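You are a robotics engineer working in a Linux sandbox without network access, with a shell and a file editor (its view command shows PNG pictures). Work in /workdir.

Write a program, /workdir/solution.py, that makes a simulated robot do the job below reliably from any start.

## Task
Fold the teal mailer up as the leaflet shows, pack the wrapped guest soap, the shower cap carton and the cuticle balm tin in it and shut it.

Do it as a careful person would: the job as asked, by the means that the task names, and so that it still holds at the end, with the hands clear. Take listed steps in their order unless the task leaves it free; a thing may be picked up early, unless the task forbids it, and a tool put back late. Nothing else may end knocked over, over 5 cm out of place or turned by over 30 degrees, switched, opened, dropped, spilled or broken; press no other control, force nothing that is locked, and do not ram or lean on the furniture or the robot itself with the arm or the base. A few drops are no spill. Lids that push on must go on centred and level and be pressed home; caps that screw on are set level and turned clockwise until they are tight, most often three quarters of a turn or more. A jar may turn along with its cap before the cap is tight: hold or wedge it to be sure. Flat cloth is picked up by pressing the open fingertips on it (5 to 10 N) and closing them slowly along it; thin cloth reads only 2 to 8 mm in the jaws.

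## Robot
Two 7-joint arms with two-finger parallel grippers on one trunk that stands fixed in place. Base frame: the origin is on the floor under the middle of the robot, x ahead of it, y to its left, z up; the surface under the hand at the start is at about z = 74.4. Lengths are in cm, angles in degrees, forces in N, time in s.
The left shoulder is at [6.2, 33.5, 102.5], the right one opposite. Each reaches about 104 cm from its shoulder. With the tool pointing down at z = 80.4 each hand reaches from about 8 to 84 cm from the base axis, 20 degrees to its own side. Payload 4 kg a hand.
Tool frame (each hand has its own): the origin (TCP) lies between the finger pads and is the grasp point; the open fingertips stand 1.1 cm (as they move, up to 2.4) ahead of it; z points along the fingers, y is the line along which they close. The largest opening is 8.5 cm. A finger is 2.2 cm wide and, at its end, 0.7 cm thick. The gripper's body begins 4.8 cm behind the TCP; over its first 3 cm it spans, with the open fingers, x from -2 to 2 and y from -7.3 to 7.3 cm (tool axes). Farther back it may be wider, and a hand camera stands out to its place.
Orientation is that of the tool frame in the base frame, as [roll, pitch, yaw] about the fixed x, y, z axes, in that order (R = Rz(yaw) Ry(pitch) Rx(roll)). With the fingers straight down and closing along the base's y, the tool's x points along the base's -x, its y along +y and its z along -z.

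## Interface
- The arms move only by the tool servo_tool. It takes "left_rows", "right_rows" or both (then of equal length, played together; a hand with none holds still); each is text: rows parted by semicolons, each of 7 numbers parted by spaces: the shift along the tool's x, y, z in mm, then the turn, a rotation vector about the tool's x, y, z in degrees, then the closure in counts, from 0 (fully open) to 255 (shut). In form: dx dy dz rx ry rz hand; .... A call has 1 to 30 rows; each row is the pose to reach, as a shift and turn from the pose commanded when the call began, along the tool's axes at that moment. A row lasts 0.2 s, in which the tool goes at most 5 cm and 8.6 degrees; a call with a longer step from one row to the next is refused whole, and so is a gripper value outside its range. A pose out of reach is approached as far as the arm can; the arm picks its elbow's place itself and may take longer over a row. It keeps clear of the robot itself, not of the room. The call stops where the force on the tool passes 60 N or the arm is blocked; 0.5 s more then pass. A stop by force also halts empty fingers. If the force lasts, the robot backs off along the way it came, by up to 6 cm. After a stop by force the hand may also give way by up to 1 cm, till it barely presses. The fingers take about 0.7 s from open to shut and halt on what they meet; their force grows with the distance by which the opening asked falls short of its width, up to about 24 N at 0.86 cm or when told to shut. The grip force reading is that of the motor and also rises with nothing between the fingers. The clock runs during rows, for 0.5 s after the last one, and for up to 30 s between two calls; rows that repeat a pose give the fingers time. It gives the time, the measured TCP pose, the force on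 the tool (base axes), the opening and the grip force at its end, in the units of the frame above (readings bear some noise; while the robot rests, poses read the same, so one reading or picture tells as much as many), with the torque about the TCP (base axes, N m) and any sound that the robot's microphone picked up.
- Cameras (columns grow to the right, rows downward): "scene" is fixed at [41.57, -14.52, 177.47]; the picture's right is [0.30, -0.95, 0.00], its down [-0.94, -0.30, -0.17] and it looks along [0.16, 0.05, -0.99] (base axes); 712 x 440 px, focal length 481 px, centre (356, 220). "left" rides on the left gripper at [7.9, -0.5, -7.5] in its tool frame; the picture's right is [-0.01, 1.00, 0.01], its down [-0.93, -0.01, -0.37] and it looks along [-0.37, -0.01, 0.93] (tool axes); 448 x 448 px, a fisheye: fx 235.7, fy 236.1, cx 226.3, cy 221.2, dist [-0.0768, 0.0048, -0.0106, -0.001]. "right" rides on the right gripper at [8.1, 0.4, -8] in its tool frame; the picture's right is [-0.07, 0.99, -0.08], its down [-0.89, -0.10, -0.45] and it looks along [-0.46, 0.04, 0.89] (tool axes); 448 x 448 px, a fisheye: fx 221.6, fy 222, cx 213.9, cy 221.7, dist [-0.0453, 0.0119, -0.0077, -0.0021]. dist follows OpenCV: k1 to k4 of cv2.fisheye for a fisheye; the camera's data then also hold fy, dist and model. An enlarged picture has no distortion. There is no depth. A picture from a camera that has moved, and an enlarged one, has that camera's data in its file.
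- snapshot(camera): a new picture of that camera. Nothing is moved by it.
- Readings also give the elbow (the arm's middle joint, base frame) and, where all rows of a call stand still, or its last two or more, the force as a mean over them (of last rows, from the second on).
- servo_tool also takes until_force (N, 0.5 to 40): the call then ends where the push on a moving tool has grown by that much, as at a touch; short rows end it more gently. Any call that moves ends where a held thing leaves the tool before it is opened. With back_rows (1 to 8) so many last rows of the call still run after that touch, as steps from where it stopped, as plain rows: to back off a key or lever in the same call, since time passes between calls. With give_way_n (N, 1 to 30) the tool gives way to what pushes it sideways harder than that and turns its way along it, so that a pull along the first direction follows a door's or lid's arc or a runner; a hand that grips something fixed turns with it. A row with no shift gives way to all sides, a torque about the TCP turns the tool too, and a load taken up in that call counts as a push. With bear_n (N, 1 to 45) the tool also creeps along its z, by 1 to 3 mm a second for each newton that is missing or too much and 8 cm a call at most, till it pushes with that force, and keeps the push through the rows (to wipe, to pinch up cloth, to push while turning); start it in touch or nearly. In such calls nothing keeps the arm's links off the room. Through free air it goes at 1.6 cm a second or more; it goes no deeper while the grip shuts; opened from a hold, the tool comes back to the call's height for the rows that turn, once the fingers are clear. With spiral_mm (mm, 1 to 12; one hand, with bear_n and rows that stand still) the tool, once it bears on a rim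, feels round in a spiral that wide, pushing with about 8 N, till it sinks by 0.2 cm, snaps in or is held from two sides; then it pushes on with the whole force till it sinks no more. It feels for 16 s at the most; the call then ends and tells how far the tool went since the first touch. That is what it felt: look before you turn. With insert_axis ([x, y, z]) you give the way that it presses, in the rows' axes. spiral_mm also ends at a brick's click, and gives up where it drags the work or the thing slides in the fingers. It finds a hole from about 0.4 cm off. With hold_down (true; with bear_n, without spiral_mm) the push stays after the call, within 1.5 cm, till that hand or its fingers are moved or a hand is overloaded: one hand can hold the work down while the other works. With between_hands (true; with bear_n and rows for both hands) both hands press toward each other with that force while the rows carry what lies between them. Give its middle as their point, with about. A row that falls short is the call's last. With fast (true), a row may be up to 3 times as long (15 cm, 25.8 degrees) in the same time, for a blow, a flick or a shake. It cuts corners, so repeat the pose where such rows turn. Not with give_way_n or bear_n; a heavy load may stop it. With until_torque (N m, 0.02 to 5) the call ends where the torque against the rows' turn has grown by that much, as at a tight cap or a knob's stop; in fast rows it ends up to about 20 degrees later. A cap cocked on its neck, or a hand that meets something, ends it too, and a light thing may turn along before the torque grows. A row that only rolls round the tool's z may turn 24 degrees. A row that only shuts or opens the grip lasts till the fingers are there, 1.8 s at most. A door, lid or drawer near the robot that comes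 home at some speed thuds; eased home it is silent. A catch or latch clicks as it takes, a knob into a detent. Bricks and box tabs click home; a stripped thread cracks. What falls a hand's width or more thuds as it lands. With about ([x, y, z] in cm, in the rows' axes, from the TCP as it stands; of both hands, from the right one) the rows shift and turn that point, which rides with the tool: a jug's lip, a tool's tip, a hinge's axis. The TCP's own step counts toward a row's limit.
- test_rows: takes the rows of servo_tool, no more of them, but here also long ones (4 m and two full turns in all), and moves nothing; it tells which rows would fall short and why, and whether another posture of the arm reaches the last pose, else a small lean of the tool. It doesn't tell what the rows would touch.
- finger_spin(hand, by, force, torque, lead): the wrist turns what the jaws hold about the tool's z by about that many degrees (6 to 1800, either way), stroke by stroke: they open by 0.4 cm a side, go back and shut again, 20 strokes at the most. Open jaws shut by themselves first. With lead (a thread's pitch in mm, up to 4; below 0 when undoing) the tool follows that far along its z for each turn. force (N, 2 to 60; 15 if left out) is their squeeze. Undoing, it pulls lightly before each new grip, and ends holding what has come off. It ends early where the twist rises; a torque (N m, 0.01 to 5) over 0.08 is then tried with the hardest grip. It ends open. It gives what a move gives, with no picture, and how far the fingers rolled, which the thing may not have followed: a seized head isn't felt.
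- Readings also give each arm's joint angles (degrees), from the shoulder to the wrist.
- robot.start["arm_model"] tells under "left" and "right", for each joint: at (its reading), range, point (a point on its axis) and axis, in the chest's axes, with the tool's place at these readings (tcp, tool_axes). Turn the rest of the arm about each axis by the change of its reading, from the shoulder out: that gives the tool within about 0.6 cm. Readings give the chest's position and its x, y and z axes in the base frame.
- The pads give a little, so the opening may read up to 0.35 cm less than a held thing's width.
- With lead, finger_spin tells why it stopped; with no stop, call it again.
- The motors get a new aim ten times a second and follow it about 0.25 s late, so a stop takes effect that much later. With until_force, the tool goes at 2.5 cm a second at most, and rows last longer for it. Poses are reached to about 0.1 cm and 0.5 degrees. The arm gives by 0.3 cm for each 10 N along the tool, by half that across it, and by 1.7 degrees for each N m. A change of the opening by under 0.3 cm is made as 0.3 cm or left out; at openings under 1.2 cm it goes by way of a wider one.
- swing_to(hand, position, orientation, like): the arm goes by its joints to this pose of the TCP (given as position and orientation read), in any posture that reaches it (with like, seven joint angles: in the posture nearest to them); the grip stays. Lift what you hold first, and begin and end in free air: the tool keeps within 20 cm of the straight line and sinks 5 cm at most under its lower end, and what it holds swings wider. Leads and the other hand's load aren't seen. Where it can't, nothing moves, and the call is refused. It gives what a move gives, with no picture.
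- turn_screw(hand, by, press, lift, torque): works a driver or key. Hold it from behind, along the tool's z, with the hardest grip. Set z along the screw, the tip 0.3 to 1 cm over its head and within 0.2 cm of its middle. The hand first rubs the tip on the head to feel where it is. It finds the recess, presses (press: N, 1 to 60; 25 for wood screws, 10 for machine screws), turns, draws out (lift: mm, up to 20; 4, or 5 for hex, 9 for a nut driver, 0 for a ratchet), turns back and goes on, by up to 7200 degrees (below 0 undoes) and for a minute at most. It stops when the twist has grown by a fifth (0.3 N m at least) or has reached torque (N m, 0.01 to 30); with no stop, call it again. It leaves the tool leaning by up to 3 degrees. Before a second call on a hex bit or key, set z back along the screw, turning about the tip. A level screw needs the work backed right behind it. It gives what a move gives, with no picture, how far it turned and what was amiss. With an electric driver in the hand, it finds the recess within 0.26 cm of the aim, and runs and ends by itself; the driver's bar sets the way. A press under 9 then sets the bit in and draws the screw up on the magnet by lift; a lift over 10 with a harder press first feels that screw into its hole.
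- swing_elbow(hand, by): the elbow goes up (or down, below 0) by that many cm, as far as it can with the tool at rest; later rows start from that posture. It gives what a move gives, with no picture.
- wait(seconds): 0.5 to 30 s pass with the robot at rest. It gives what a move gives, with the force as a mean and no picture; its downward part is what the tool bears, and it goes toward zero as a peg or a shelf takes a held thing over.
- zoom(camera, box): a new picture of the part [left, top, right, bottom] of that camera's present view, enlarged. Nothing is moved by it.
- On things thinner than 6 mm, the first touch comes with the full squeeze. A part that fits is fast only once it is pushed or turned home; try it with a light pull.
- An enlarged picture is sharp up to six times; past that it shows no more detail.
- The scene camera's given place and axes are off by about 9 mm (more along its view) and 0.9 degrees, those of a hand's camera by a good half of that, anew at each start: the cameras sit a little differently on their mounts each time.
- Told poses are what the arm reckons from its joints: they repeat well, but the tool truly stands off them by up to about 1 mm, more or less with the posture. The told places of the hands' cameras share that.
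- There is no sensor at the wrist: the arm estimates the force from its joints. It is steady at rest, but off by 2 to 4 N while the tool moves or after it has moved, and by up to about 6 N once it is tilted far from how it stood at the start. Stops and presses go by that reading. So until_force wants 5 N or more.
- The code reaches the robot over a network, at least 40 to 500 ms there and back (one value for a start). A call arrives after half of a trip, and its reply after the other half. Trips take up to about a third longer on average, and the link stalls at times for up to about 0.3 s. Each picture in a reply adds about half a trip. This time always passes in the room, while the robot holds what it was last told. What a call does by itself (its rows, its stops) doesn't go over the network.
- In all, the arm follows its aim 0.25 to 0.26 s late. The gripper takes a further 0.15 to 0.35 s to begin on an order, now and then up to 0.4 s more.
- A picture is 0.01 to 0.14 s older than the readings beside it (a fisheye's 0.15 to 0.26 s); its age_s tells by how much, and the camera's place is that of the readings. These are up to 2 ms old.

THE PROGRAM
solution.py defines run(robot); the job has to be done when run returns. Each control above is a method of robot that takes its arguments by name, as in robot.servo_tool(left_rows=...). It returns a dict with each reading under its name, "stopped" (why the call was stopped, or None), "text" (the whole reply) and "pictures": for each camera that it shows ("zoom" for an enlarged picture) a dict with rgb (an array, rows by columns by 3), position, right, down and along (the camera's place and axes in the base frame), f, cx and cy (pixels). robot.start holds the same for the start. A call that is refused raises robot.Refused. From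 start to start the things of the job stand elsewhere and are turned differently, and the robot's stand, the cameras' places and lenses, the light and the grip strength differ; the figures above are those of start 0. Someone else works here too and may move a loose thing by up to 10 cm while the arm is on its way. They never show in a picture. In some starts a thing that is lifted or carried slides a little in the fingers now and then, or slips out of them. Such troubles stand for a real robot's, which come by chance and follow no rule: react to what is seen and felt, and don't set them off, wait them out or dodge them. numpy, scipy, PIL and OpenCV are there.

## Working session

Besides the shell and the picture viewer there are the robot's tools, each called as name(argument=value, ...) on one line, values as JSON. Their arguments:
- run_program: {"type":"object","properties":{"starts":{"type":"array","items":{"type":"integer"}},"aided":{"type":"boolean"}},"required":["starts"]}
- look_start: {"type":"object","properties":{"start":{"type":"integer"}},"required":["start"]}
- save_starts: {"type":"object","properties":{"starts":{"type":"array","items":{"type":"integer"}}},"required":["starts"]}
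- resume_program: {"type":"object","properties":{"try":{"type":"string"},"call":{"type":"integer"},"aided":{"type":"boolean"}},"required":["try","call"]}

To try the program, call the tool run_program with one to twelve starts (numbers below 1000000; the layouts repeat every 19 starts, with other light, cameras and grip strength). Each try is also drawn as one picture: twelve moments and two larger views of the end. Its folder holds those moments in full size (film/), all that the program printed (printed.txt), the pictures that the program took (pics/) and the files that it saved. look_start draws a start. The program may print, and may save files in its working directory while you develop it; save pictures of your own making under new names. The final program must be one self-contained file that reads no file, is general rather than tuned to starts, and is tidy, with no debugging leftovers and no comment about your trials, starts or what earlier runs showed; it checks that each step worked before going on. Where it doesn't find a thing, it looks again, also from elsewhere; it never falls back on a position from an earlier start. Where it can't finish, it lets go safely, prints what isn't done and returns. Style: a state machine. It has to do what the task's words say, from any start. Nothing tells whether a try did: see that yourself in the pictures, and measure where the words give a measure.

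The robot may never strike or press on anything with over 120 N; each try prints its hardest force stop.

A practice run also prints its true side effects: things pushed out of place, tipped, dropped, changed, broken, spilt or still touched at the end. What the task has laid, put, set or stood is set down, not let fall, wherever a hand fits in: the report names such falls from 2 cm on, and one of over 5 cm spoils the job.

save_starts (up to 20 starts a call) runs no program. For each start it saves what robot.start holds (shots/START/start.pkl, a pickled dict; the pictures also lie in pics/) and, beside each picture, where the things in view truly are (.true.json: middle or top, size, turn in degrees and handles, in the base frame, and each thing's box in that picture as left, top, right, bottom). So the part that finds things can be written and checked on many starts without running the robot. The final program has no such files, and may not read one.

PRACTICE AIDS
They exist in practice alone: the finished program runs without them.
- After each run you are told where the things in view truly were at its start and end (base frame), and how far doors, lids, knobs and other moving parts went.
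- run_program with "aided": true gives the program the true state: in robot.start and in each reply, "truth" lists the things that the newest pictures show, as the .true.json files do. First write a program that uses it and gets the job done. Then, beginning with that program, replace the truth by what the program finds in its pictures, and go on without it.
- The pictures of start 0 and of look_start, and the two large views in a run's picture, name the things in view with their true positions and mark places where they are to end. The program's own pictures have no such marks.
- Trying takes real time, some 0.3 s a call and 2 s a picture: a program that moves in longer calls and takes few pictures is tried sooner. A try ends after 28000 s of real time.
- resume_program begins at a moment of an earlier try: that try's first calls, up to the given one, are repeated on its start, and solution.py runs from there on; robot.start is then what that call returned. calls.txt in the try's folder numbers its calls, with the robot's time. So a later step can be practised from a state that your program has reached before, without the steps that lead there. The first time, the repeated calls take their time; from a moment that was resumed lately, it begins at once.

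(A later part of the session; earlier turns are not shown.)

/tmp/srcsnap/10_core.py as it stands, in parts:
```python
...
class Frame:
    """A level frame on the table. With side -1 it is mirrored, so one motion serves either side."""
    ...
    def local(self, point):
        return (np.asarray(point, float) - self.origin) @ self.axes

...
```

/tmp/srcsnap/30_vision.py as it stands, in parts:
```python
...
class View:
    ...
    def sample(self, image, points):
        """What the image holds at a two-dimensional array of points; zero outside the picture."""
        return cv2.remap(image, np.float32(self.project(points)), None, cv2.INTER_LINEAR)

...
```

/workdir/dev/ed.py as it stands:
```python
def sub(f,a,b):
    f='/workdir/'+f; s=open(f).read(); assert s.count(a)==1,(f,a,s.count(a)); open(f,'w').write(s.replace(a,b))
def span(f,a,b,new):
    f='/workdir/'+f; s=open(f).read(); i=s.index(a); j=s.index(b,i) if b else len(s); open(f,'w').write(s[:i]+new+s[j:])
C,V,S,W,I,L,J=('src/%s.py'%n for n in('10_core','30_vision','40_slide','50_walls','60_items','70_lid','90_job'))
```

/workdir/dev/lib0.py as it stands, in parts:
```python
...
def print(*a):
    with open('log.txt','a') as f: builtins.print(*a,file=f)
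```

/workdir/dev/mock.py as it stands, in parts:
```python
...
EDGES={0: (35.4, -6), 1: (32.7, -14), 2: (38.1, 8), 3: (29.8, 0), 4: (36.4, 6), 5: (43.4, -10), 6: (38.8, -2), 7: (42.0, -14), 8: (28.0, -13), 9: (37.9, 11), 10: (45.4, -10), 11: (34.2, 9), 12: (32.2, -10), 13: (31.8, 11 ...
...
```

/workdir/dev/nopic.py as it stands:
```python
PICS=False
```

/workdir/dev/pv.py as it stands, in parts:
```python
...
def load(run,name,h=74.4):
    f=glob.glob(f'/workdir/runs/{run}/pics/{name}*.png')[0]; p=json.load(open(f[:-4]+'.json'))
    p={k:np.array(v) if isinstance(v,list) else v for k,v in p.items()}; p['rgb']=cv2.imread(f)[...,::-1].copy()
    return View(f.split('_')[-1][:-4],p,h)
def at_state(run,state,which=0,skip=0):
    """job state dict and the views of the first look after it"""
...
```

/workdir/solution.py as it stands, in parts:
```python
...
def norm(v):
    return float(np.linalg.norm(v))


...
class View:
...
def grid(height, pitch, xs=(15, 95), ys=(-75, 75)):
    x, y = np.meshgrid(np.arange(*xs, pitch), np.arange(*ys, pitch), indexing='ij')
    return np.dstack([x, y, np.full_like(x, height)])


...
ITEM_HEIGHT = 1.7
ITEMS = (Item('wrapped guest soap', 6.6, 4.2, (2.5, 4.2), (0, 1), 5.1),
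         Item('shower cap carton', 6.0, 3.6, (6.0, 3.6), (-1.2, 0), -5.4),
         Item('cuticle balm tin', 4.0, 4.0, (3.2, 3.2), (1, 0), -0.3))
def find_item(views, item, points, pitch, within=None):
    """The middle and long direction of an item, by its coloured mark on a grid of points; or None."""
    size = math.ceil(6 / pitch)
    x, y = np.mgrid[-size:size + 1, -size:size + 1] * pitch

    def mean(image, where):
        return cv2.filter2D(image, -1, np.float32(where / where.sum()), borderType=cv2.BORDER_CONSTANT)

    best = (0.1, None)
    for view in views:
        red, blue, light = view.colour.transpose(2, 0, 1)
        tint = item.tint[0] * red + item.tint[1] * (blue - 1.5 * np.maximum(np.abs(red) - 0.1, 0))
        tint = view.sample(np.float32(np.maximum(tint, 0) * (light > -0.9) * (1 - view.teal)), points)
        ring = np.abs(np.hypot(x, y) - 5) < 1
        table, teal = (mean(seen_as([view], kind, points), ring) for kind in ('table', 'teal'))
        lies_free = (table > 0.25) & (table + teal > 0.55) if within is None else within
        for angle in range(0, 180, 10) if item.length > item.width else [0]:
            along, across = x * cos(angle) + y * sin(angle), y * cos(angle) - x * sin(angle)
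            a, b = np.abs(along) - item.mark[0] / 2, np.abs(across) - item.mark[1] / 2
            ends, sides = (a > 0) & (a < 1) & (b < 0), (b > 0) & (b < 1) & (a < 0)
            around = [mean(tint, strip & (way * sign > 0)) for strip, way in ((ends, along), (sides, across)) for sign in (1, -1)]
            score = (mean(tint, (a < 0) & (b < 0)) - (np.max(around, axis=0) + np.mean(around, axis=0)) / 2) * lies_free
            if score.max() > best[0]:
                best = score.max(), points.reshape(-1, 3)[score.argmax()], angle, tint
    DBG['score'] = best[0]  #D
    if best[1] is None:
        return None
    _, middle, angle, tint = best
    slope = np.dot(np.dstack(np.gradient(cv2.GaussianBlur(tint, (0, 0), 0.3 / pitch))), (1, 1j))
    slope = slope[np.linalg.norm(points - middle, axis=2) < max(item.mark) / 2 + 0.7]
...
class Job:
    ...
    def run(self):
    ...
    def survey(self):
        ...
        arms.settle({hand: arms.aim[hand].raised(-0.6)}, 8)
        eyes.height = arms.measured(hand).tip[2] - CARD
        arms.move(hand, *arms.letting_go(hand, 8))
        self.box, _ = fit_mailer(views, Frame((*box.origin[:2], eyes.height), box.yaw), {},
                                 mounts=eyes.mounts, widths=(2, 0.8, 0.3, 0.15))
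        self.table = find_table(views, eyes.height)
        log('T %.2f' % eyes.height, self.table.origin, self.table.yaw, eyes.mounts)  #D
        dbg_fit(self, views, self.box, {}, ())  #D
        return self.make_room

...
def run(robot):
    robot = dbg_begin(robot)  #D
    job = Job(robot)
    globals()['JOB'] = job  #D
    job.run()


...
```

```bash
cd /workdir && grep -n "pad" dev/mock.py | cut -c1-420 | head; grep -hE "^(set down|pushed)" runs/04[589]_*/log.txt runs/053*/log.txt | sed -E 's/ (lbe|lfe|liw|low|lwt|rbe|rfe|riw|row|rwt|bw|fw|l|llw|rlw)=-?[0-9]+//g; s/\|[lr]\[ ?-?2[89][^|]*//; s/#[0-9]+ t=[0-9]+//' | grep -E "cut|pushed.*sho" | cut -c1-200
```

```text
71:                X+=f'<body name="{h}f{i}" gravcomp="1"><inertial pos="0 0 0" mass=".05" diaginertia="1e-5 1e-5 1e-5"/><joint name="{h}y{i}" type="slide" axis="0 {sg} 0" damping="60" armature=".3"/><joint name="{h}z{i}" type="slide" axis="0 0 1" damping="200" armature=".3"/>'+G(f'pad{i}','box',(1.1,.32,1.9),(0,sg*.32,-1.9),fr=mu)+G(f'knee{i}','box',(1.35,1.55,.55),(0,sg*1.7,-4.7),f'{-20*sg} 0 0')+'</body>'
pushed  |r[-1.3 -0.7 3.9] F[-2 2 0] w0.00 |M[-0.1 -0.3 0.2] 0 0 wra[ 5. -1.2 1.1] -4 sho[-5.4 -1. 1.1] -2
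set down  |l[-0.4 -0.6 1.3] F[0 0 0] w5.48 |M[-0.8 -0.3 0.1] 0 0 wra[ 5.5 -1.2 1.1] -4 sho[-6.1 -1. 1.1] -2 cut[-0.8 -0.8 1. ] -60
pushed  |r[-1.3 -0.7 4. ] F[-2 -1 -2] w0.00 |M[ 0.2 -0.1 0.2] -0 0 wra[ 5.1 -0.7 1.1] -4 sho[-5.4 -0.5 1.1] -1
set down  |l[-0.2 -0.6 0.8] F[-1 1 0] w5.08 |M[ 0.3 -0.3 0.2] -0 0 wra[ 5.8 -0.6 1.1] -0 sho[-5.9 -0.7 1.1] 1 cut[-0.2 -0.8 1.1] 16
pushed  |r[-1.4 -0.5 4.2] F[ 1 -1 -1] w0.00 |M[-0.2 -0.2 0.1] 0 0 wra[ 5.2 -1.2 1. ] 1 sho[-5.4 -1. 1.1] -2
set down  |r[-0.3 -0.6 0.7] F[1 0 2] w5.00 |M[-0.2 -0.2 0.1] 0 0 wra[ 5.8 -1.4 1. ] -2 sho[-5.9 -1. 1.1] -1 cut[-0.3 -0.9 1.1] -62
pushed  |l[-1.4 -0.7 3.9] F[ 0 0 -2] w0.00 |M[ 0.1 -0.3 0.2] 1 0 wra[ 5.3 -1. 1.1] -3 sho[-5.4 -1.2 1.1] 5
set down  |r[-0.3 -0.7 0.6] F[-1 -2 0] w5.08 |M[ 0. -0.3 0.2] -0 0 wra[ 5.8 -1.2 1.1] -4 sho[-6. -1.2 1.1] 4 cut[-0.3 -1.2 1.2] -58
pushed  |r[-1.2 -0.7 3.9] F[1 0 0] w0.00 |M[0.3 0. 0.2] -1 0 wra[ 5.1 -0.4 1.1] -3 sho[-5.2 -0.3 1.1] -2
set down  |r[-0.3 -0.6 1.3] F[1 1 3] w5.47 |M[-0.3 0.1 0.2] -1 0 wra[ 5.6 -0.2 1.1] 1 sho[-5.8 -0.2 1.1] -2 cut[-0.8 0.2 1.1] -65
pushed  |l[-1.3 -0.6 4. ] F[-2 -1 -1] w0.00 |M[-0. 0. 0.2] -0 0 wra[ 5.2 -0.4 1.2] -4 sho[-5.3 -0.8 1.1] 4
set down  |r[-0.3 -0.6 0.8] F[2 2 0] w5.25 |M[-0.1 -0. 0.2] -1 0 wra[ 5.9 -0.6 1.2] -4 sho[-6. -0.8 1.1] 2 cut[-0.3 -1. 1.2] 77
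pushed  |l[-1.3 -0.6 4.1] F[ 0 0 -1] w0.00 |M[1.1 0. 0.2] -1 0 wra[ 6.3 -0.6 1.1] -4 sho[-5.4 -1. 1.2] 4
set down  |l[-30.2 -1.1 25.2] F[ 0 0 -1] w0.00 |r[-0.4 -0.6 0.8] F[ 0 -1 1] w5.27 |M[ 0. -0.1 0.2] -1 0 wra[ 5.8 -0.7 1.1] -5 sho[-6.5 -1.1 1.2] 4 cut[-0.4 -0.3 1.2] -13
pushed  |r[-1.3 -0.6 4. ] F[0 1 0] w0.00 |M[0. 0. 0.1] -0 0 wra[ 4.9 -0.9 1. ] 2 sho[-5.3 -0.5 1.1] -1
set down  |r[-0.1 -0.9 1.2] F[0 2 2] w5.15 |M[0.1 0.1 0.1] -0 0 wra[ 5.7 -0.9 1. ] 2 sho[-5.8 -0.5 1. ] -3 cut[-0.1 -1. 1. ] 61
pushed  |r[-1.3 -0.6 4.1] F[1 0 0] w0.00 |M[ 0. -0.2 0.2] 0 0 wra[ 5.3 -0.8 1.1] -4 sho[-5.3 -0.7 1.1] -2
set down  |l[-0.3 -0.6 0.6] F[-1 -3 2] w5.36 |M[ 0. -0.2 0.2] 1 0 wra[ 5.9 -0.7 1.1] -2 sho[-6.2 -0.9 1.1] 3 cut[-0.3 -0.8 1.1] -88
pushed  |r[-1.1 -0.6 4. ] F[-1 2 2] w0.00 |M[-0.1 0. 0.1] 0 0 wra[ 4.9 -1.2 1.1] -3 sho[-5.3 -0.6 1.1] -2
set down  |r[-0.3 -0.5 1.2] F[-1 0 1] w5.37 |M[-0.1 0. 0.1] 0 0 wra[ 5.5 -1.2 1.1] -4 sho[-6.1 -0.6 1.1] -3 cut[-0.3 -0.9 1.1] -4
pushed  |r[-1.2 -0.4 4. ] F[ 0 1 -1] w0.00 |M[-0.2 -0.1 0.2] -0 0 wra[ 4.9 -1.5 1.1] -5 sho[-5.3 -0.8 1.1] -2
set down  |l[-0.3 -0.7 1.3] F[ 0 -2 4] w5.23 |M[-0.1 -0.1 0.2] 0 0 wra[ 5.3 -1.5 1.1] -5 sho[-5.5 -0.9 1.1] -1 cut[-0.3 -0.1 1.1] 48
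pushed  |l[-1.4 -0.7 4. ] F[ 0 1 -1] w0.00 |M[ 0.1 -0.2 0.2] 1 0 wra[ 5.4 -0.5 1.1] -3 sho[-5.5 -0.8 1.2] 4
set down  |r[-0.3 -0.5 0.6] F[ 0 -1 2] w5.27 |M[-0.1 -0.1 0.2] -0 0 wra[ 6. -0.5 1.1] -4 sho[-6.1 -0.6 1.2] 2 cut[-0.3 -0.1 1.2] -13
pushed  |r[-1.4 -0.7 4.1] F[ 0 -1 2] w0.00 |M[ 0. -0.3 0.1] -1 0 wra[ 5.4 -1. 1.2] -4 sho[-5.4 -0.7 1.1] -1
set down  |l[-0.2 -0.7 0.8] F[ 2 -1 -2] w5.28 |M[ 0.1 -0.3 0.1] -0 0 wra[ 5.9 -0.9 1.2] -3 sho[-6. -0.8 1.1] 2 cut[-0.2 -0.7 1.1] -42
pushed  |r[-1.3 -0.8 4.1] F[ 2 1 -1] w0.00 |M[ 0. -0.1 0.1] 0 0 wra[ 4.8 -1. 1.1] -4 sho[-5.4 -1.1 1.1] -2
set down  |l[-0.2 -0.5 0.8] F[-1 0 -2] w5.02 |M[ 0. -0.2 0.1] 0 0 wra[ 5.7 -1.1 1.1] -5 sho[-6. -1.3 1.1] 1 cut[-0.2 -0.8 1. ] 48
pushed  |l[-1.3 -0.7 4. ] F[-1 1 -1] w0.00 |M[ 0.1 -0.2 0.2] 1 0 wra[ 5.1 -0.8 1.2] -3 sho[-5.3 -1.3 1.2] 5
set down  |r[-0.2 -0.6 0.6] F[ 0 -1 0] w5.17 |M[ 0.1 -0.1 0.2] -0 0 wra[ 5.7 -0.8 1.1] -4 sho[-5.9 -1.1 1.1] 4 cut[-0.2 -0.6 1.1] 59
pushed  |l[-1.3 -0.6 4. ] F[0 1 1] w0.00 |M[-0.2 -0.3 0.2] 0 0 wra[ 4.8 -0.9 1.1] -3 sho[-3. -1. 1.2] -87
set down  |r[-0.2 -0.6 2.2] F[-1 -1 0] w5.36 |M[ 0.1 -0.2 0.2] -0 0 wra[ 5.1 -0.9 1.1] -4 sho[-2.8 -0.8 1.2] -88 cut[-0.2 -1.1 2.9] -83
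pushed  |l[-1.3 -0.7 4. ] F[-2 0 3] w0.00 |M[ 0.1 -0. 0.2] -1 0 wra[ 5.1 -1. 1.2] -5 sho[-5.3 -0.7 1.1] 4
set down  |r[-0.4 -0.6 0.7] F[ 1 -1 2] w5.20 |M[-0. -0. 0.2] -1 0 wra[ 5.6 -1. 1.2] -5 sho[-6.2 -0.7 1.1] 1 cut[-0.4 -0.7 1.2] 77
pushed  |r[-1.1 -0.7 4. ] F[0 1 0] w0.00 |M[ 0. -0.1 0.2] -0 0 wra[ 4.9 -0.6 1.1] -4 sho[-5.3 -0.7 1.1] -2
set down  |r[-0.2 -0.7 1.2] F[ 2 2 -1] w5.47 |M[ 0. -0.1 0.2] -0 0 wra[ 5.6 -0.5 1.1] -1 sho[-6.1 -0.6 1.1] -2 cut[-0.3 0.1 1.1] -64
pushed  |l[-1.3 -0.8 4. ] F[-2 1 -2] w0.00 |M[ 0.2 -0.2 0.1] -0 0 wra[ 5.5 -0.7 1. ] -3 sho[-5.4 -0.9 1.1] 4
set down  |r[-0.2 -0.6 0.7] F[-1 0 1] w5.28 |M[ 0.1 -0.3 0.1] -1 0 wra[ 6.2 -1. 1. ] -4 sho[-5.9 -0.9 1.1] 2 cut[-0.1 -0.9 1.1] -29
pushed  |r[-1.2 -0.6 4. ] F[0 0 2] w0.00 |M[ 0. -0.2 0.1] -0 0 wra[ 5. -0.9 1.2] -4 sho[-5.4 -0.6 1.1] -2
set down  |l[-0.3 -0.6 1.3] F[-1 0 1] w5.33 |M[ 0.1 -0.2 0.1] 1 0 wra[ 5.8 -0.9 1.2] -2 sho[-6. -0.9 1.1] 2 cut[-0.3 -0.8 1.1] -46
pushed  |r[-1.3 -0.7 4.2] F[ 0 0 -2] w0.00 |M[ 0.1 -0.1 0.1] -0 0 wra[ 5. -1.4 1.1] -6 sho[-5.4 -0.8 1.1] -1
set down  |l[-0.4 -0.8 0.6] F[ 0 1 -1] w4.99 |M[ 0.1 -0.1 0.1] 0 0 wra[ 5.5 -1.4 1.1] -6 sho[-6.1 -0.9 1.1] 2 cut[-0.3 -1.6 1. ] 86
pushed  |l[-1.3 -0.6 4.1] F[ 1 -1 0] w0.00 |M[-0. 0.2 0.1] 0 0 wra[ 4.9 -1.1 1. ] -4 sho[-5.4 -0.8 1.1] 4
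set down  |r[-0.2 -0.4 1.2] F[1 0 1] w5.49 |M[0.6 0.1 0.1] -0 0 wra[ 5.7 -1.2 1. ] -4 sho[-6.5 -1. 1. ] 1 cut[ 0.2 -1.1 1.1] -7
```

```bash
cd /workdir && cat dev/P; ls runs/053_start27/pics | head -40 | tr '\n' ' '
```

```text
#!/usr/bin/env python3
"""P run pattern [slice] : montage"""
import sys,glob,cv2,re,os,numpy as np
run=sorted(glob.glob('/workdir/runs/'+sys.argv[1]) or glob.glob('/workdir/runs/'+sys.argv[1]+'*'))[-1]
f=[x for x in sorted(glob.glob(run+'/pics/*.png')) if re.search(sys.argv[2],x.split('/')[-1])]
if len(sys.argv)>3: f=eval('f['+sys.argv[3]+']')
a=[cv2.imread(x) for x in f]; H=int(os.environ.get('H',360))
a=[cv2.resize(x,(x.shape[1]*H//x.shape[0],H),interpolation=cv2.INTER_AREA) for x in a]
for x,n in zip(a,f): cv2.putText(x,n.split('/')[-1],(3,15),0,.5,(0,0,255),1)
rows=[[]]
for x in a:
    if sum(y.shape[1] for y in rows[-1])+x.shape[1]>1440: rows.append([])
    rows[-1].append(x)
rows=[np.hstack(r) for r in rows]; W=max(r.shape[1] for r in rows)
cv2.imwrite('/workdir/dev/v.png',np.vstack([np.pad(r,((0,0),(0,W-r.shape[1]),(0,0))) for r in rows]))
000_left.json 000_left.png 000_right.json 000_right.png 000_scene.json 000_scene.png 007_scene.json 007_scene.png 008_left.json 008_left.png 009_right.json 009_right.png 012_left.json 012_left.png 013_right.json 013_right.png 017_left.json 017_left.png 018_right.json 018_right.png 033_scene.json 033_scene.png 034_left.json 034_left.png 035_right.json 035_right.png 039_right.json 039_right.png 042_right.json 042_right.png 058_scene.json 058_scene.png 059_left.json 059_left.png 060_right.json 060_right.png 064_right.json 064_right.png 067_right.json 067_right.png 
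```

```bash
cd /workdir && H=440 dev/P 053_start27 '(033_scene|035_right|058_scene|060_right)'; sed -n '/== pack/,/== turn_wings/p' runs/053_start33/log.txt | grep -B2 -A8 SETBACK | sed -E 's/ (lbe|lfe|liw|low|lwt|rbe|rfe|riw|row|rwt|bw|fw|l|llw|rlw)=-?[0-9]+//g' | grep -E "SETBACK|grip|!" | cut -c1-250
```

```text
  ! stopped in row 4 (right hand): the held thing left the tool; the commanded pose is now the measured one
SETBACK what the hand held has slipped out #349 t=586 |l[-28.9 0.2 26.2] F[ 0 0 -1] w2.49[-56 38 -75 93 16 70 52] |r[18. -1.8 7.5] F[ 1 -1 -2] w3.25[-18 52 -66 107 56 61 86] |M[ 0.1 -0.1 0.1] -0 0
gripped 18.6 #417 t=678 |l[-43.6 14. 0.6] F[ 1 2 -1] w3.71 |r[29.1 0. 26.3] F[-2 -3 -1] w8.50 |M[ 0. -0.1 0.1] -0 0
  ! stopped in row 3 (left hand): the held thing left the tool; the commanded pose is now the measured one
SETBACK what the hand held has slipped out #419 t=679 |l[-43.6 14. 3.2] F[ 1 1 -2] w3.13[-34 58 -45 80 44 60 40] |r[29.1 0. 26.3] F[-2 -3 -1] w8.50[-56 38 -75 95 16 68 51] |M[ 0. -0.1 0.1] -0 0
gripped 18.9 #446 t=715 |l[-43.4 13.5 0.4] F[ 1 0 -2] w3.68 |r[29.1 -0.1 26.2] F[-1 -3 -2] w8.50 |M[ 0.1 -0.1 0.1] -0 0
  ! stopped in row 7 (left hand): the held thing left the tool; the commanded pose is now the measured one
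SETBACK what the hand held has slipped out #449 t=718 |l[-32.5 5.5 3.1] F[-1 1 0] w3.25[-32 55 -54 101 54 55 62] |r[29.1 -0.1 26.2] F[ 0 -3 -2] w8.50[-56 38 -75 95 16 68 51] |M[ 0.1 -0.1 0.1] -0 0
```

View /workdir/dev/v.png

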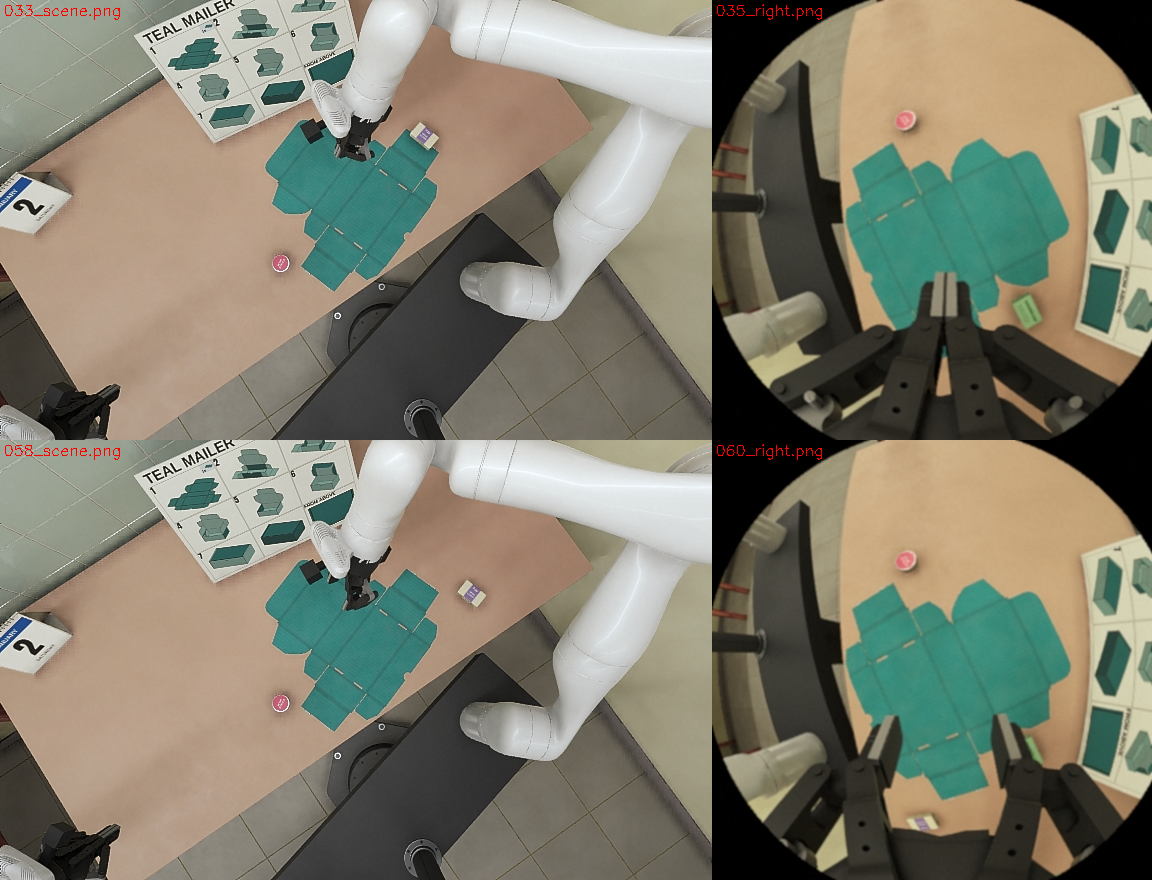

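```bash
cd /workdir && cat > dev/scores.py <<'EOF'
import sys; sys.path.insert(0,'/workdir/dev')
from pv import *
import solution, os
from multiprocessing import Pool
cv2.setNumThreads(1)
def truth(k):
    T={}
    for s in (k%19,k%19+19):
        for f in glob.glob(f'/workdir/shots/{s}/pics/*.true.json'):
            j=json.load(open(f)); j=j if isinstance(j,list) else j.get('things',j)
            for t in j: T[t['name']]=t
    return T
def one(run):
    k=int(run.split('start')[1]); T=truth(k)
    try: d,views,names=at_state(run,'make_room',0,0)
    except Exception as e: return run+' '+repr(e)
    pts=grid(d['height']+ITEM_HEIGHT,.4); o=run
    for it in ITEMS:
        if it.name not in T: o+=' | ?'; continue
        c=np.array(T[it.name]['centre']); near=np.linalg.norm((pts-c)[...,:2],axis=2)<6
        tr=[];fa=[]
        for v in views:
            DBG['mask']=near; find_item([v],it,pts,.4); tr.append(DBG['score'])
        DBG['mask']=~near; f=find_item(views,it,pts,.4)
        o+=' | %s F%.2f%s'%(' '.join('%2.0f'%(100*x) for x in tr),DBG['score'],np.round(f.origin[:2]) if DBG['score']>.08 else '')
    return o
if __name__=='__main__':
    runs=[os.path.basename(os.path.dirname(f)) for f in sorted(glob.glob('/workdir/runs/0[45]*/states.pkl')) if f.split('/')[3][:3] in sys.argv[1:]]
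    for o in Pool(2).imap(one,runs): print(o)
EOF
dev/B nopic.py; sed -i "s/best = (0.1, None)/best = (0.01, None)/; s/ \/ 2) \* lies_free$/ \/ 2) * lies_free * DBG['mask']/" solution.py; time python3 dev/scores.py 045 048 049 053
```

```text
045_start0 |  4  1 24 F0.10[ 92. -37.] |  5  1  2 F0.07 | 32 13 10 F0.03
045_start10 |  1  1  1 F0.08 | 16  1 13 F0.09[ 39. -32.] | 44 46 27 F0.03
045_start4 | 18 22  1 F0.12[83. 57.] | 20  8 21 F0.10[61. 24.] | 34 24 33 F0.04
045_start5 |  2  1 23 F0.05 | 20 20 13 F0.09[ 63. -35.] | 35  1 36 F0.04
045_start6 | 24 25  6 F0.12[53. 39.] | 24 14 26 F0.09[ 66. -19.] | 52  2 56 F0.03
045_start8 | 21  1  1 F0.06 | 18  1 21 F0.09[ 79. -18.] | 40 34 28 F0.04
048_start1 | 30 14 28 F0.15[ 53. -54.] | 17 18 12 F0.10[ 55. -27.] | 47  1 46 F0.05
048_start11 | 27 11 24 F0.08 | 31  1 30 F0.11[81. 38.] |  1  1  1 F0.02
048_start12 |  6  1 25 F0.08 | 20 21 11 F0.11[ 45. -29.] | 51 22 51 F0.04
048_start6 | 25 25  7 F0.12[53. 39.] | 24 15 26 F0.09[ 63. -26.] | 52  5 56 F0.03
048_start7 | 29  1 25 F0.15[ 41. -37.] |  1  1 23 F0.09[69. -3.] | 47 40 29 F0.04
048_start9 | 21  4  1 F0.13[ 48. -19.] | 21 18 23 F0.09[84. -7.] | 33 30 17 F0.02
049_start11 | 27  9 24 F0.07 | 32  1 30 F0.12[81. 38.] |  1  1  1 F0.02
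049_start12 |  6  1 25 F0.08 | 20 21 12 F0.11[ 45. -29.] | 52 22 53 F0.04
049_start13 | 26 17 27 F0.12[ 52. -43.] | 26 22 25 F0.09[48. 24.] | 49 41 23 F0.02
049_start14 | 22 17 25 F0.12[45. 24.] | 23 13 24 F0.10[ 57. -21.] | 34  4  4 F0.05
049_start15 | 13  1 22 F0.09[ 47. -39.] | 22 24 13 F0.09[ 49. -31.] | 48 24 28 F0.01
049_start16 | 15  1 25 F0.05 | 15 16 12 F0.10[ 43. -35.] | 47  1  1 F0.09[87. 54.]
053_start20 | 24  2 21 F0.07 | 19 18 13 F0.09[ 39. -28.] | 45  1 40 F0.04
053_start27 | 22  1  1 F0.05 |  1  1 22 F0.12[ 31. -41.] | 30 39 29 F0.03
053_start31 | 26  1 28 F0.13[ 91. -54.] | 17 21 16 F0.09[ 52. -33.] | 47 23 49 F0.04
053_start32 | 22 17 23 F0.14[ 33. -12.] | 20 16 19 F0.11[49. 23.] | 38 50 19 F0.02
053_start33 | 20 13 26 F0.08[44. 25.] | 25 15 27 F0.12[ 69. -25.] | 41  2  4 F0.02
053_start35 |  3  1 21 F0.04 | 20 18 12 F0.13[ 35. -26.] | 43  1  3 F0.02
real	0m44.969s
user	1m25.751s
sys	0m0.248s
```

```bash
cd /workdir && cat > /tmp/c.py <<'EOF'
import sys; sys.path.insert(0,'/workdir/dev')
from scores import *
runs=[os.path.basename(os.path.dirname(f)) for f in sorted(glob.glob('/workdir/runs/0[45]*/states.pkl')) if f.split('/')[3][:3] in ('045','048','049','053')]
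tiles={k:[] for k in ('ts','fs','tc','fc')}; pts_={k:[] for k in ('ts','fs','tc','fc','tt')}
for run in runs:
    T=truth(int(run.split('start')[1])); d,views,names=at_state(run,'make_room',0,0)
    pts=grid(d['height']+ITEM_HEIGHT,.4)
    for it,key in zip(ITEMS,'sc'):
        c=np.array(T[it.name]['centre']); near=np.linalg.norm((pts-c)[...,:2],axis=2)<6
        for m,kk in ((near,'t'),(~near,'f')):
            DBG['mask']=m; r=[]
            for v in views:
                f=find_item([v],it,pts,.4); r.append((DBG['score'],f,v))
            s,f,v=max(r,key=lambda x:x[0])
            if s<.085: continue
            x,y,z=f.origin; im=v.sample(v.picture['rgb'],grid(z,.125,(x-7,x+6.95),(y-7,y+6.95)))[:112,:112,::-1].copy()
            cv2.putText(im,'%s %d'%(v.camera[0],s*100),(2,10),0,.4,(0,0,255),1); tiles[kk+key].append(im)
rows=[]
for k,t in tiles.items():
    t=t+[t[0]*0]*(-len(t)%12)
    rows+=[np.hstack(t[i:i+12]) for i in range(0,len(t),12)]
cv2.imwrite('/workdir/dev/v.png',np.vstack(rows))
EOF
python3 /tmp/c.py
```

```text
(no output)
```

View /workdir/dev/v.png

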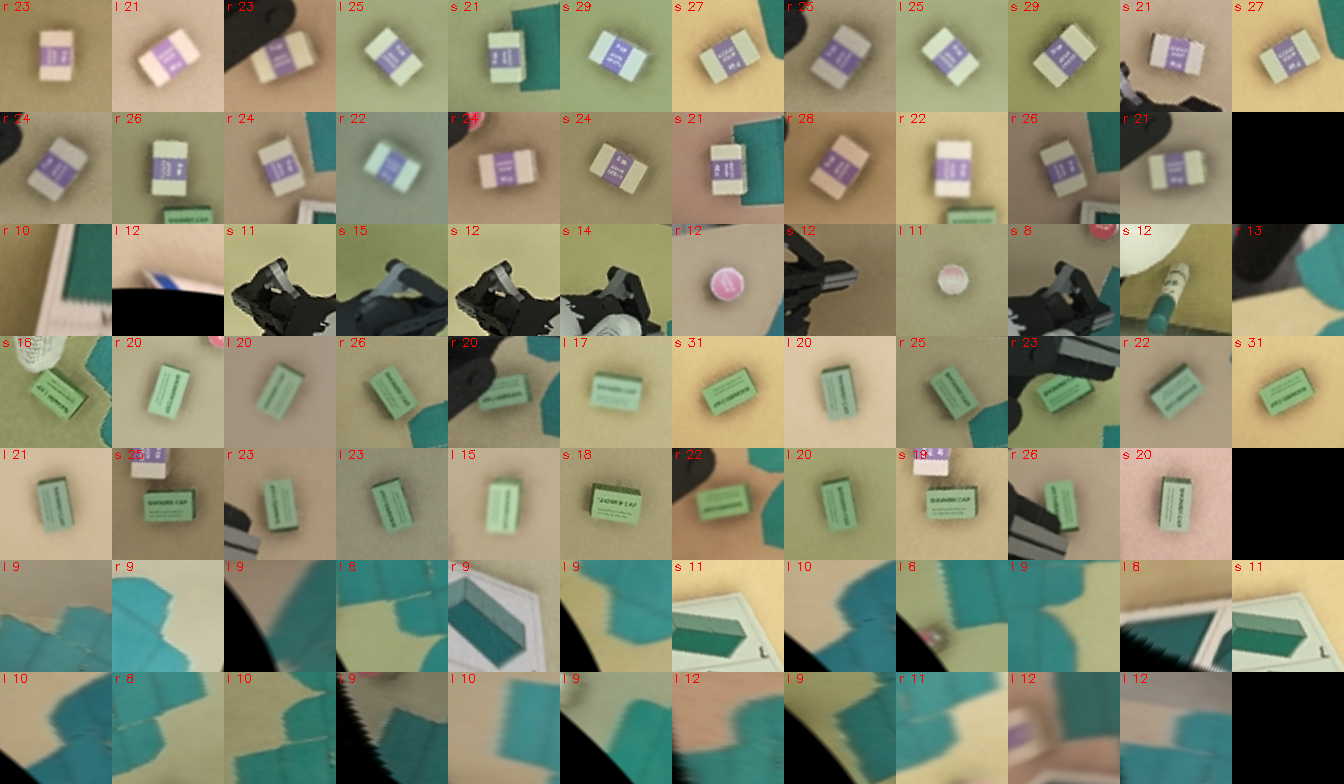

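```bash
cd /workdir/dev && cat > /tmp/e.py <<'EOF'
from ed import *
sub(V, """        tint = view.sample(np.float32(np.maximum(tint, 0) * (light > -0.9) * (1 - view.teal)), points)
""", """        pale = np.float32((light > -0.9) * (1 - view.teal))
        tint = view.sample(np.float32(np.maximum(tint, 0) * cv2.erode(pale, np.ones((3, 3)))), points)
""")
sub(V, """if within is None else within
""", """if within is None else within
        weight = lies_free * np.clip(2.5 * mean(view.sample(pale, points), np.hypot(x, y) < 2.2) - 1.2, 0, 1)
""")
sub(V, "/ 2) * lies_free\n", "/ 2) * weight\n")
EOF
python3 - < /tmp/e.py; cd ..; cat > dev/SC <<'EOF'
cd /workdir; dev/B nopic.py; sed -i "s/best = (0.1, None)/best = (0.01, None)/; s/ \/ 2) \* weight$/ \/ 2) * weight * DBG['mask']/; $1" solution.py; python3 dev/scores.py 045 048 049 053; dev/B nopic.py
EOF
chmod +x dev/SC; dev/SC; echo; dev/SC 's/cv2.erode(pale, np.ones((3, 3)))/pale/'
```

```text
045_start0 |  4  1 24 F0.10[ 92. -37.] |  5  1  1 F0.06 | 32 13 10 F0.03
045_start10 |  1  1  1 F0.06 | 16  1 13 F0.03 | 44 46 27 F0.03
045_start4 | 18 22  1 F0.09[84. 57.] | 20  8 21 F0.08[85. 23.] | 34 24 33 F0.04
045_start5 |  1  1 23 F0.04 | 20 20 13 F0.05 | 35  1 36 F0.03
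045_start6 | 24 25  5 F0.09[53. 39.] | 24 14 26 F0.03 | 52  2 56 F0.03
045_start8 | 21  1  1 F0.06 | 18  1 20 F0.10[ 79. -18.] | 40 34 28 F0.03
048_start1 | 30 15 28 F0.12[ 53. -54.] | 17 18 12 F0.08[84. -9.] | 47  1 46 F0.04
048_start11 | 27 11 24 F0.09[86. -1.] | 31  1 30 F0.11[81. 38.] |  1  1  1 F0.02
048_start12 |  4  1 25 F0.07 | 20 21 11 F0.07 | 51 22 51 F0.04
048_start6 | 25 25  5 F0.10[53. 39.] | 24 15 26 F0.03 | 52  5 56 F0.03
048_start7 | 29  1 25 F0.09[ 93. -34.] |  1  1 23 F0.07 | 47 40 29 F0.04
048_start9 | 21  5  1 F0.13[ 48. -19.] | 21 18 23 F0.08 | 33 30 17 F0.02
049_start11 | 27  9 24 F0.08[86. -1.] | 32  1 30 F0.11[81. 38.] |  1  1  1 F0.02
049_start12 |  4  1 25 F0.07 | 20 21 12 F0.07 | 52 22 53 F0.04
049_start13 | 26 17 27 F0.11[46. 41.] | 26 22 25 F0.09[77. 27.] | 49 41 23 F0.02
049_start14 | 22 17 25 F0.12[45. 24.] | 23 13 24 F0.09[83. 11.] | 34  4  4 F0.02
049_start15 | 13  1 22 F0.08 | 22 24 13 F0.05 | 48 24 26 F0.01
049_start16 | 15  1 25 F0.05 | 15 16 12 F0.08 | 47  1  1 F0.04
053_start20 | 24  1 21 F0.07 | 19 18 13 F0.07 | 45  1 40 F0.04
053_start27 | 22  1  1 F0.05 |  1  1 22 F0.11[ 78. -18.] | 30 39 29 F0.03
053_start31 | 26  1 28 F0.13[ 91. -54.] | 17 21 16 F0.06 | 47 23 49 F0.04
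053_start32 | 22 17 23 F0.12[ 33. -12.] | 20 16 19 F0.07 | 38 50 19 F0.02
053_start33 | 20 13 26 F0.08[44. 25.] | 25 15 26 F0.12[80.  2.] | 41  2  4 F0.03
053_start35 |  1  1 21 F0.04 | 20 18 12 F0.10[81. -7.] | 43  1  3 F0.02

045_start0 |  4  1 24 F0.10[ 92. -37.] |  5  1  2 F0.06 | 32 13 10 F0.03
045_start10 |  1  1  1 F0.06 | 16  1 13 F0.08[ 39. -32.] | 44 46 27 F0.03
045_start4 | 18 22  1 F0.10[82. 56.] | 20  8 21 F0.09[79. 13.] | 34 24 33 F0.04
045_start5 |  2  1 23 F0.03 | 20 20 13 F0.09[82. -7.] | 35  1 36 F0.03
045_start6 | 24 25  5 F0.10[53. 39.] | 24 14 26 F0.08 | 52  2 56 F0.03
045_start8 | 21  1  1 F0.06 | 18  1 21 F0.09[ 79. -18.] | 40 34 28 F0.03
048_start1 | 30 14 28 F0.13[ 53. -54.] | 17 18 12 F0.08[ 59. -20.] | 47  1 46 F0.04
048_start11 | 27 11 24 F0.07 | 31  1 30 F0.11[81. 38.] |  1  1  1 F0.02
048_start12 |  3  1 25 F0.07 | 20 21 11 F0.10[ 45. -29.] | 51 22 51 F0.04
048_start6 | 25 25  5 F0.10[53. 39.] | 24 15 26 F0.08 | 52  5 56 F0.03
048_start7 | 29  1 25 F0.09[ 41. -37.] |  1  1 23 F0.08 | 47 40 29 F0.04
048_start9 | 21  4  1 F0.13[ 48. -19.] | 21 18 23 F0.08[61. 23.] | 33 30 17 F0.02
049_start11 | 27  9 24 F0.07 | 32  1 30 F0.12[81. 38.] |  1  1  1 F0.02
049_start12 |  3  1 25 F0.06 | 20 21 12 F0.10[ 45. -29.] | 52 22 53 F0.04
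049_start13 | 26 17 27 F0.11[ 34. -13.] | 26 22 25 F0.09[48. 24.] | 49 41 23 F0.02
049_start14 | 22 17 25 F0.12[45. 24.] | 23 13 24 F0.09[ 57. -21.] | 34  4  4 F0.04
049_start15 | 13  1 22 F0.08 | 22 24 13 F0.08 | 48 24 28 F0.01
049_start16 | 15  1 25 F0.05 | 15 16 12 F0.09[ 50. -31.] | 47  1  1 F0.04
053_start20 | 24  2 21 F0.07 | 19 18 13 F0.08 | 45  1 40 F0.04
053_start27 | 22  1  1 F0.05 |  1  1 22 F0.11[ 31. -41.] | 30 39 29 F0.03
053_start31 | 26  1 28 F0.13[ 91. -54.] | 17 21 16 F0.08 | 47 23 49 F0.04
053_start32 | 22 17 23 F0.13[ 33. -12.] | 20 16 19 F0.10[48. 23.] | 38 50 19 F0.02
053_start33 | 20 13 26 F0.08[44. 25.] | 25 15 27 F0.11[83. 11.] | 41  2  4 F0.02
053_start35 |  2  1 21 F0.04 | 20 18 12 F0.11[ 35. -26.] | 43  1  3 F0.02
```

```bash
cd /workdir && cat > /tmp/c.py <<'EOF'
import sys; sys.path.insert(0,'/workdir/dev')
from scores import *
import re
E=eval(re.search(r'^EDGES=(.*)$',open('/workdir/dev/mock.py').read(),re.M).group(1))
for k in range(19):
    T=truth(k); t=Frame((E[k][0],0,74),E[k][1])
    print(k,E[k],[t.local(T[i.name]['centre'])[:2].round().tolist() if i.name in T else None for i in ITEMS],[(n,t.local(x['centre'])[:2].round().tolist()) for n,x in T.items() if 'mailer' not in n and n not in [i.name for i in ITEMS] and 'centre' in x])
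EOF
python3 /tmp/c.py
```

```text
0 (35.4, -6) [[27.0, -36.0], [15.0, -45.0], [35.0, 21.0]] []
1 (32.7, -14) [[9.0, -36.0], [29.0, 25.0], [29.0, -37.0]] []
2 (38.1, 8) [[10.0, -36.0], [26.0, 27.0], [39.0, -30.0]] []
3 (29.8, 0) [[24.0, -36.0], [28.0, 29.0], [33.0, -33.0]] []
4 (36.4, 6) [[24.0, 37.0], [21.0, -32.0], [15.0, -25.0]] []
5 (43.4, -10) [[18.0, -45.0], [15.0, 17.0], [35.0, -38.0]] []
6 (38.8, -2) [[15.0, 28.0], [8.0, -25.0], [29.0, -29.0]] []
7 (42.0, -14) [[43.0, -33.0], [15.0, -40.0], [16.0, 17.0]] []
8 (28.0, -13) [[23.0, -46.0], [34.0, -38.0], [16.0, 0.0]] []
9 (37.9, 11) [[19.0, 42.0], [27.0, -23.0], [7.0, -20.0]] []
10 (45.4, -10) [[18.0, -56.0], [30.0, -44.0], [14.0, 16.0]] []
11 (34.2, 9) [[31.0, -16.0], [22.0, -27.0], [18.0, 47.0]] []
12 (32.2, -10) [[29.0, -39.0], [29.0, 27.0], [5.0, -32.0]] []
13 (31.8, 11) [[21.0, -30.0], [28.0, -29.0], [30.0, 20.0]] []
14 (28.3, -2) [[43.0, -30.0], [9.0, -32.0], [15.0, 25.0]] []
15 (43.0, -11) [[34.0, -38.0], [16.0, 25.0], [4.0, -33.0]] []
16 (35.1, -8) [[25.0, -42.0], [39.0, 15.0], [19.0, -47.0]] []
17 (36.3, -4) [[29.0, -21.0], [6.0, -26.0], [9.0, 34.0]] []
18 (42.4, 4) [[11.0, 15.0], [6.0, -39.0], [20.0, -47.0]] []
```

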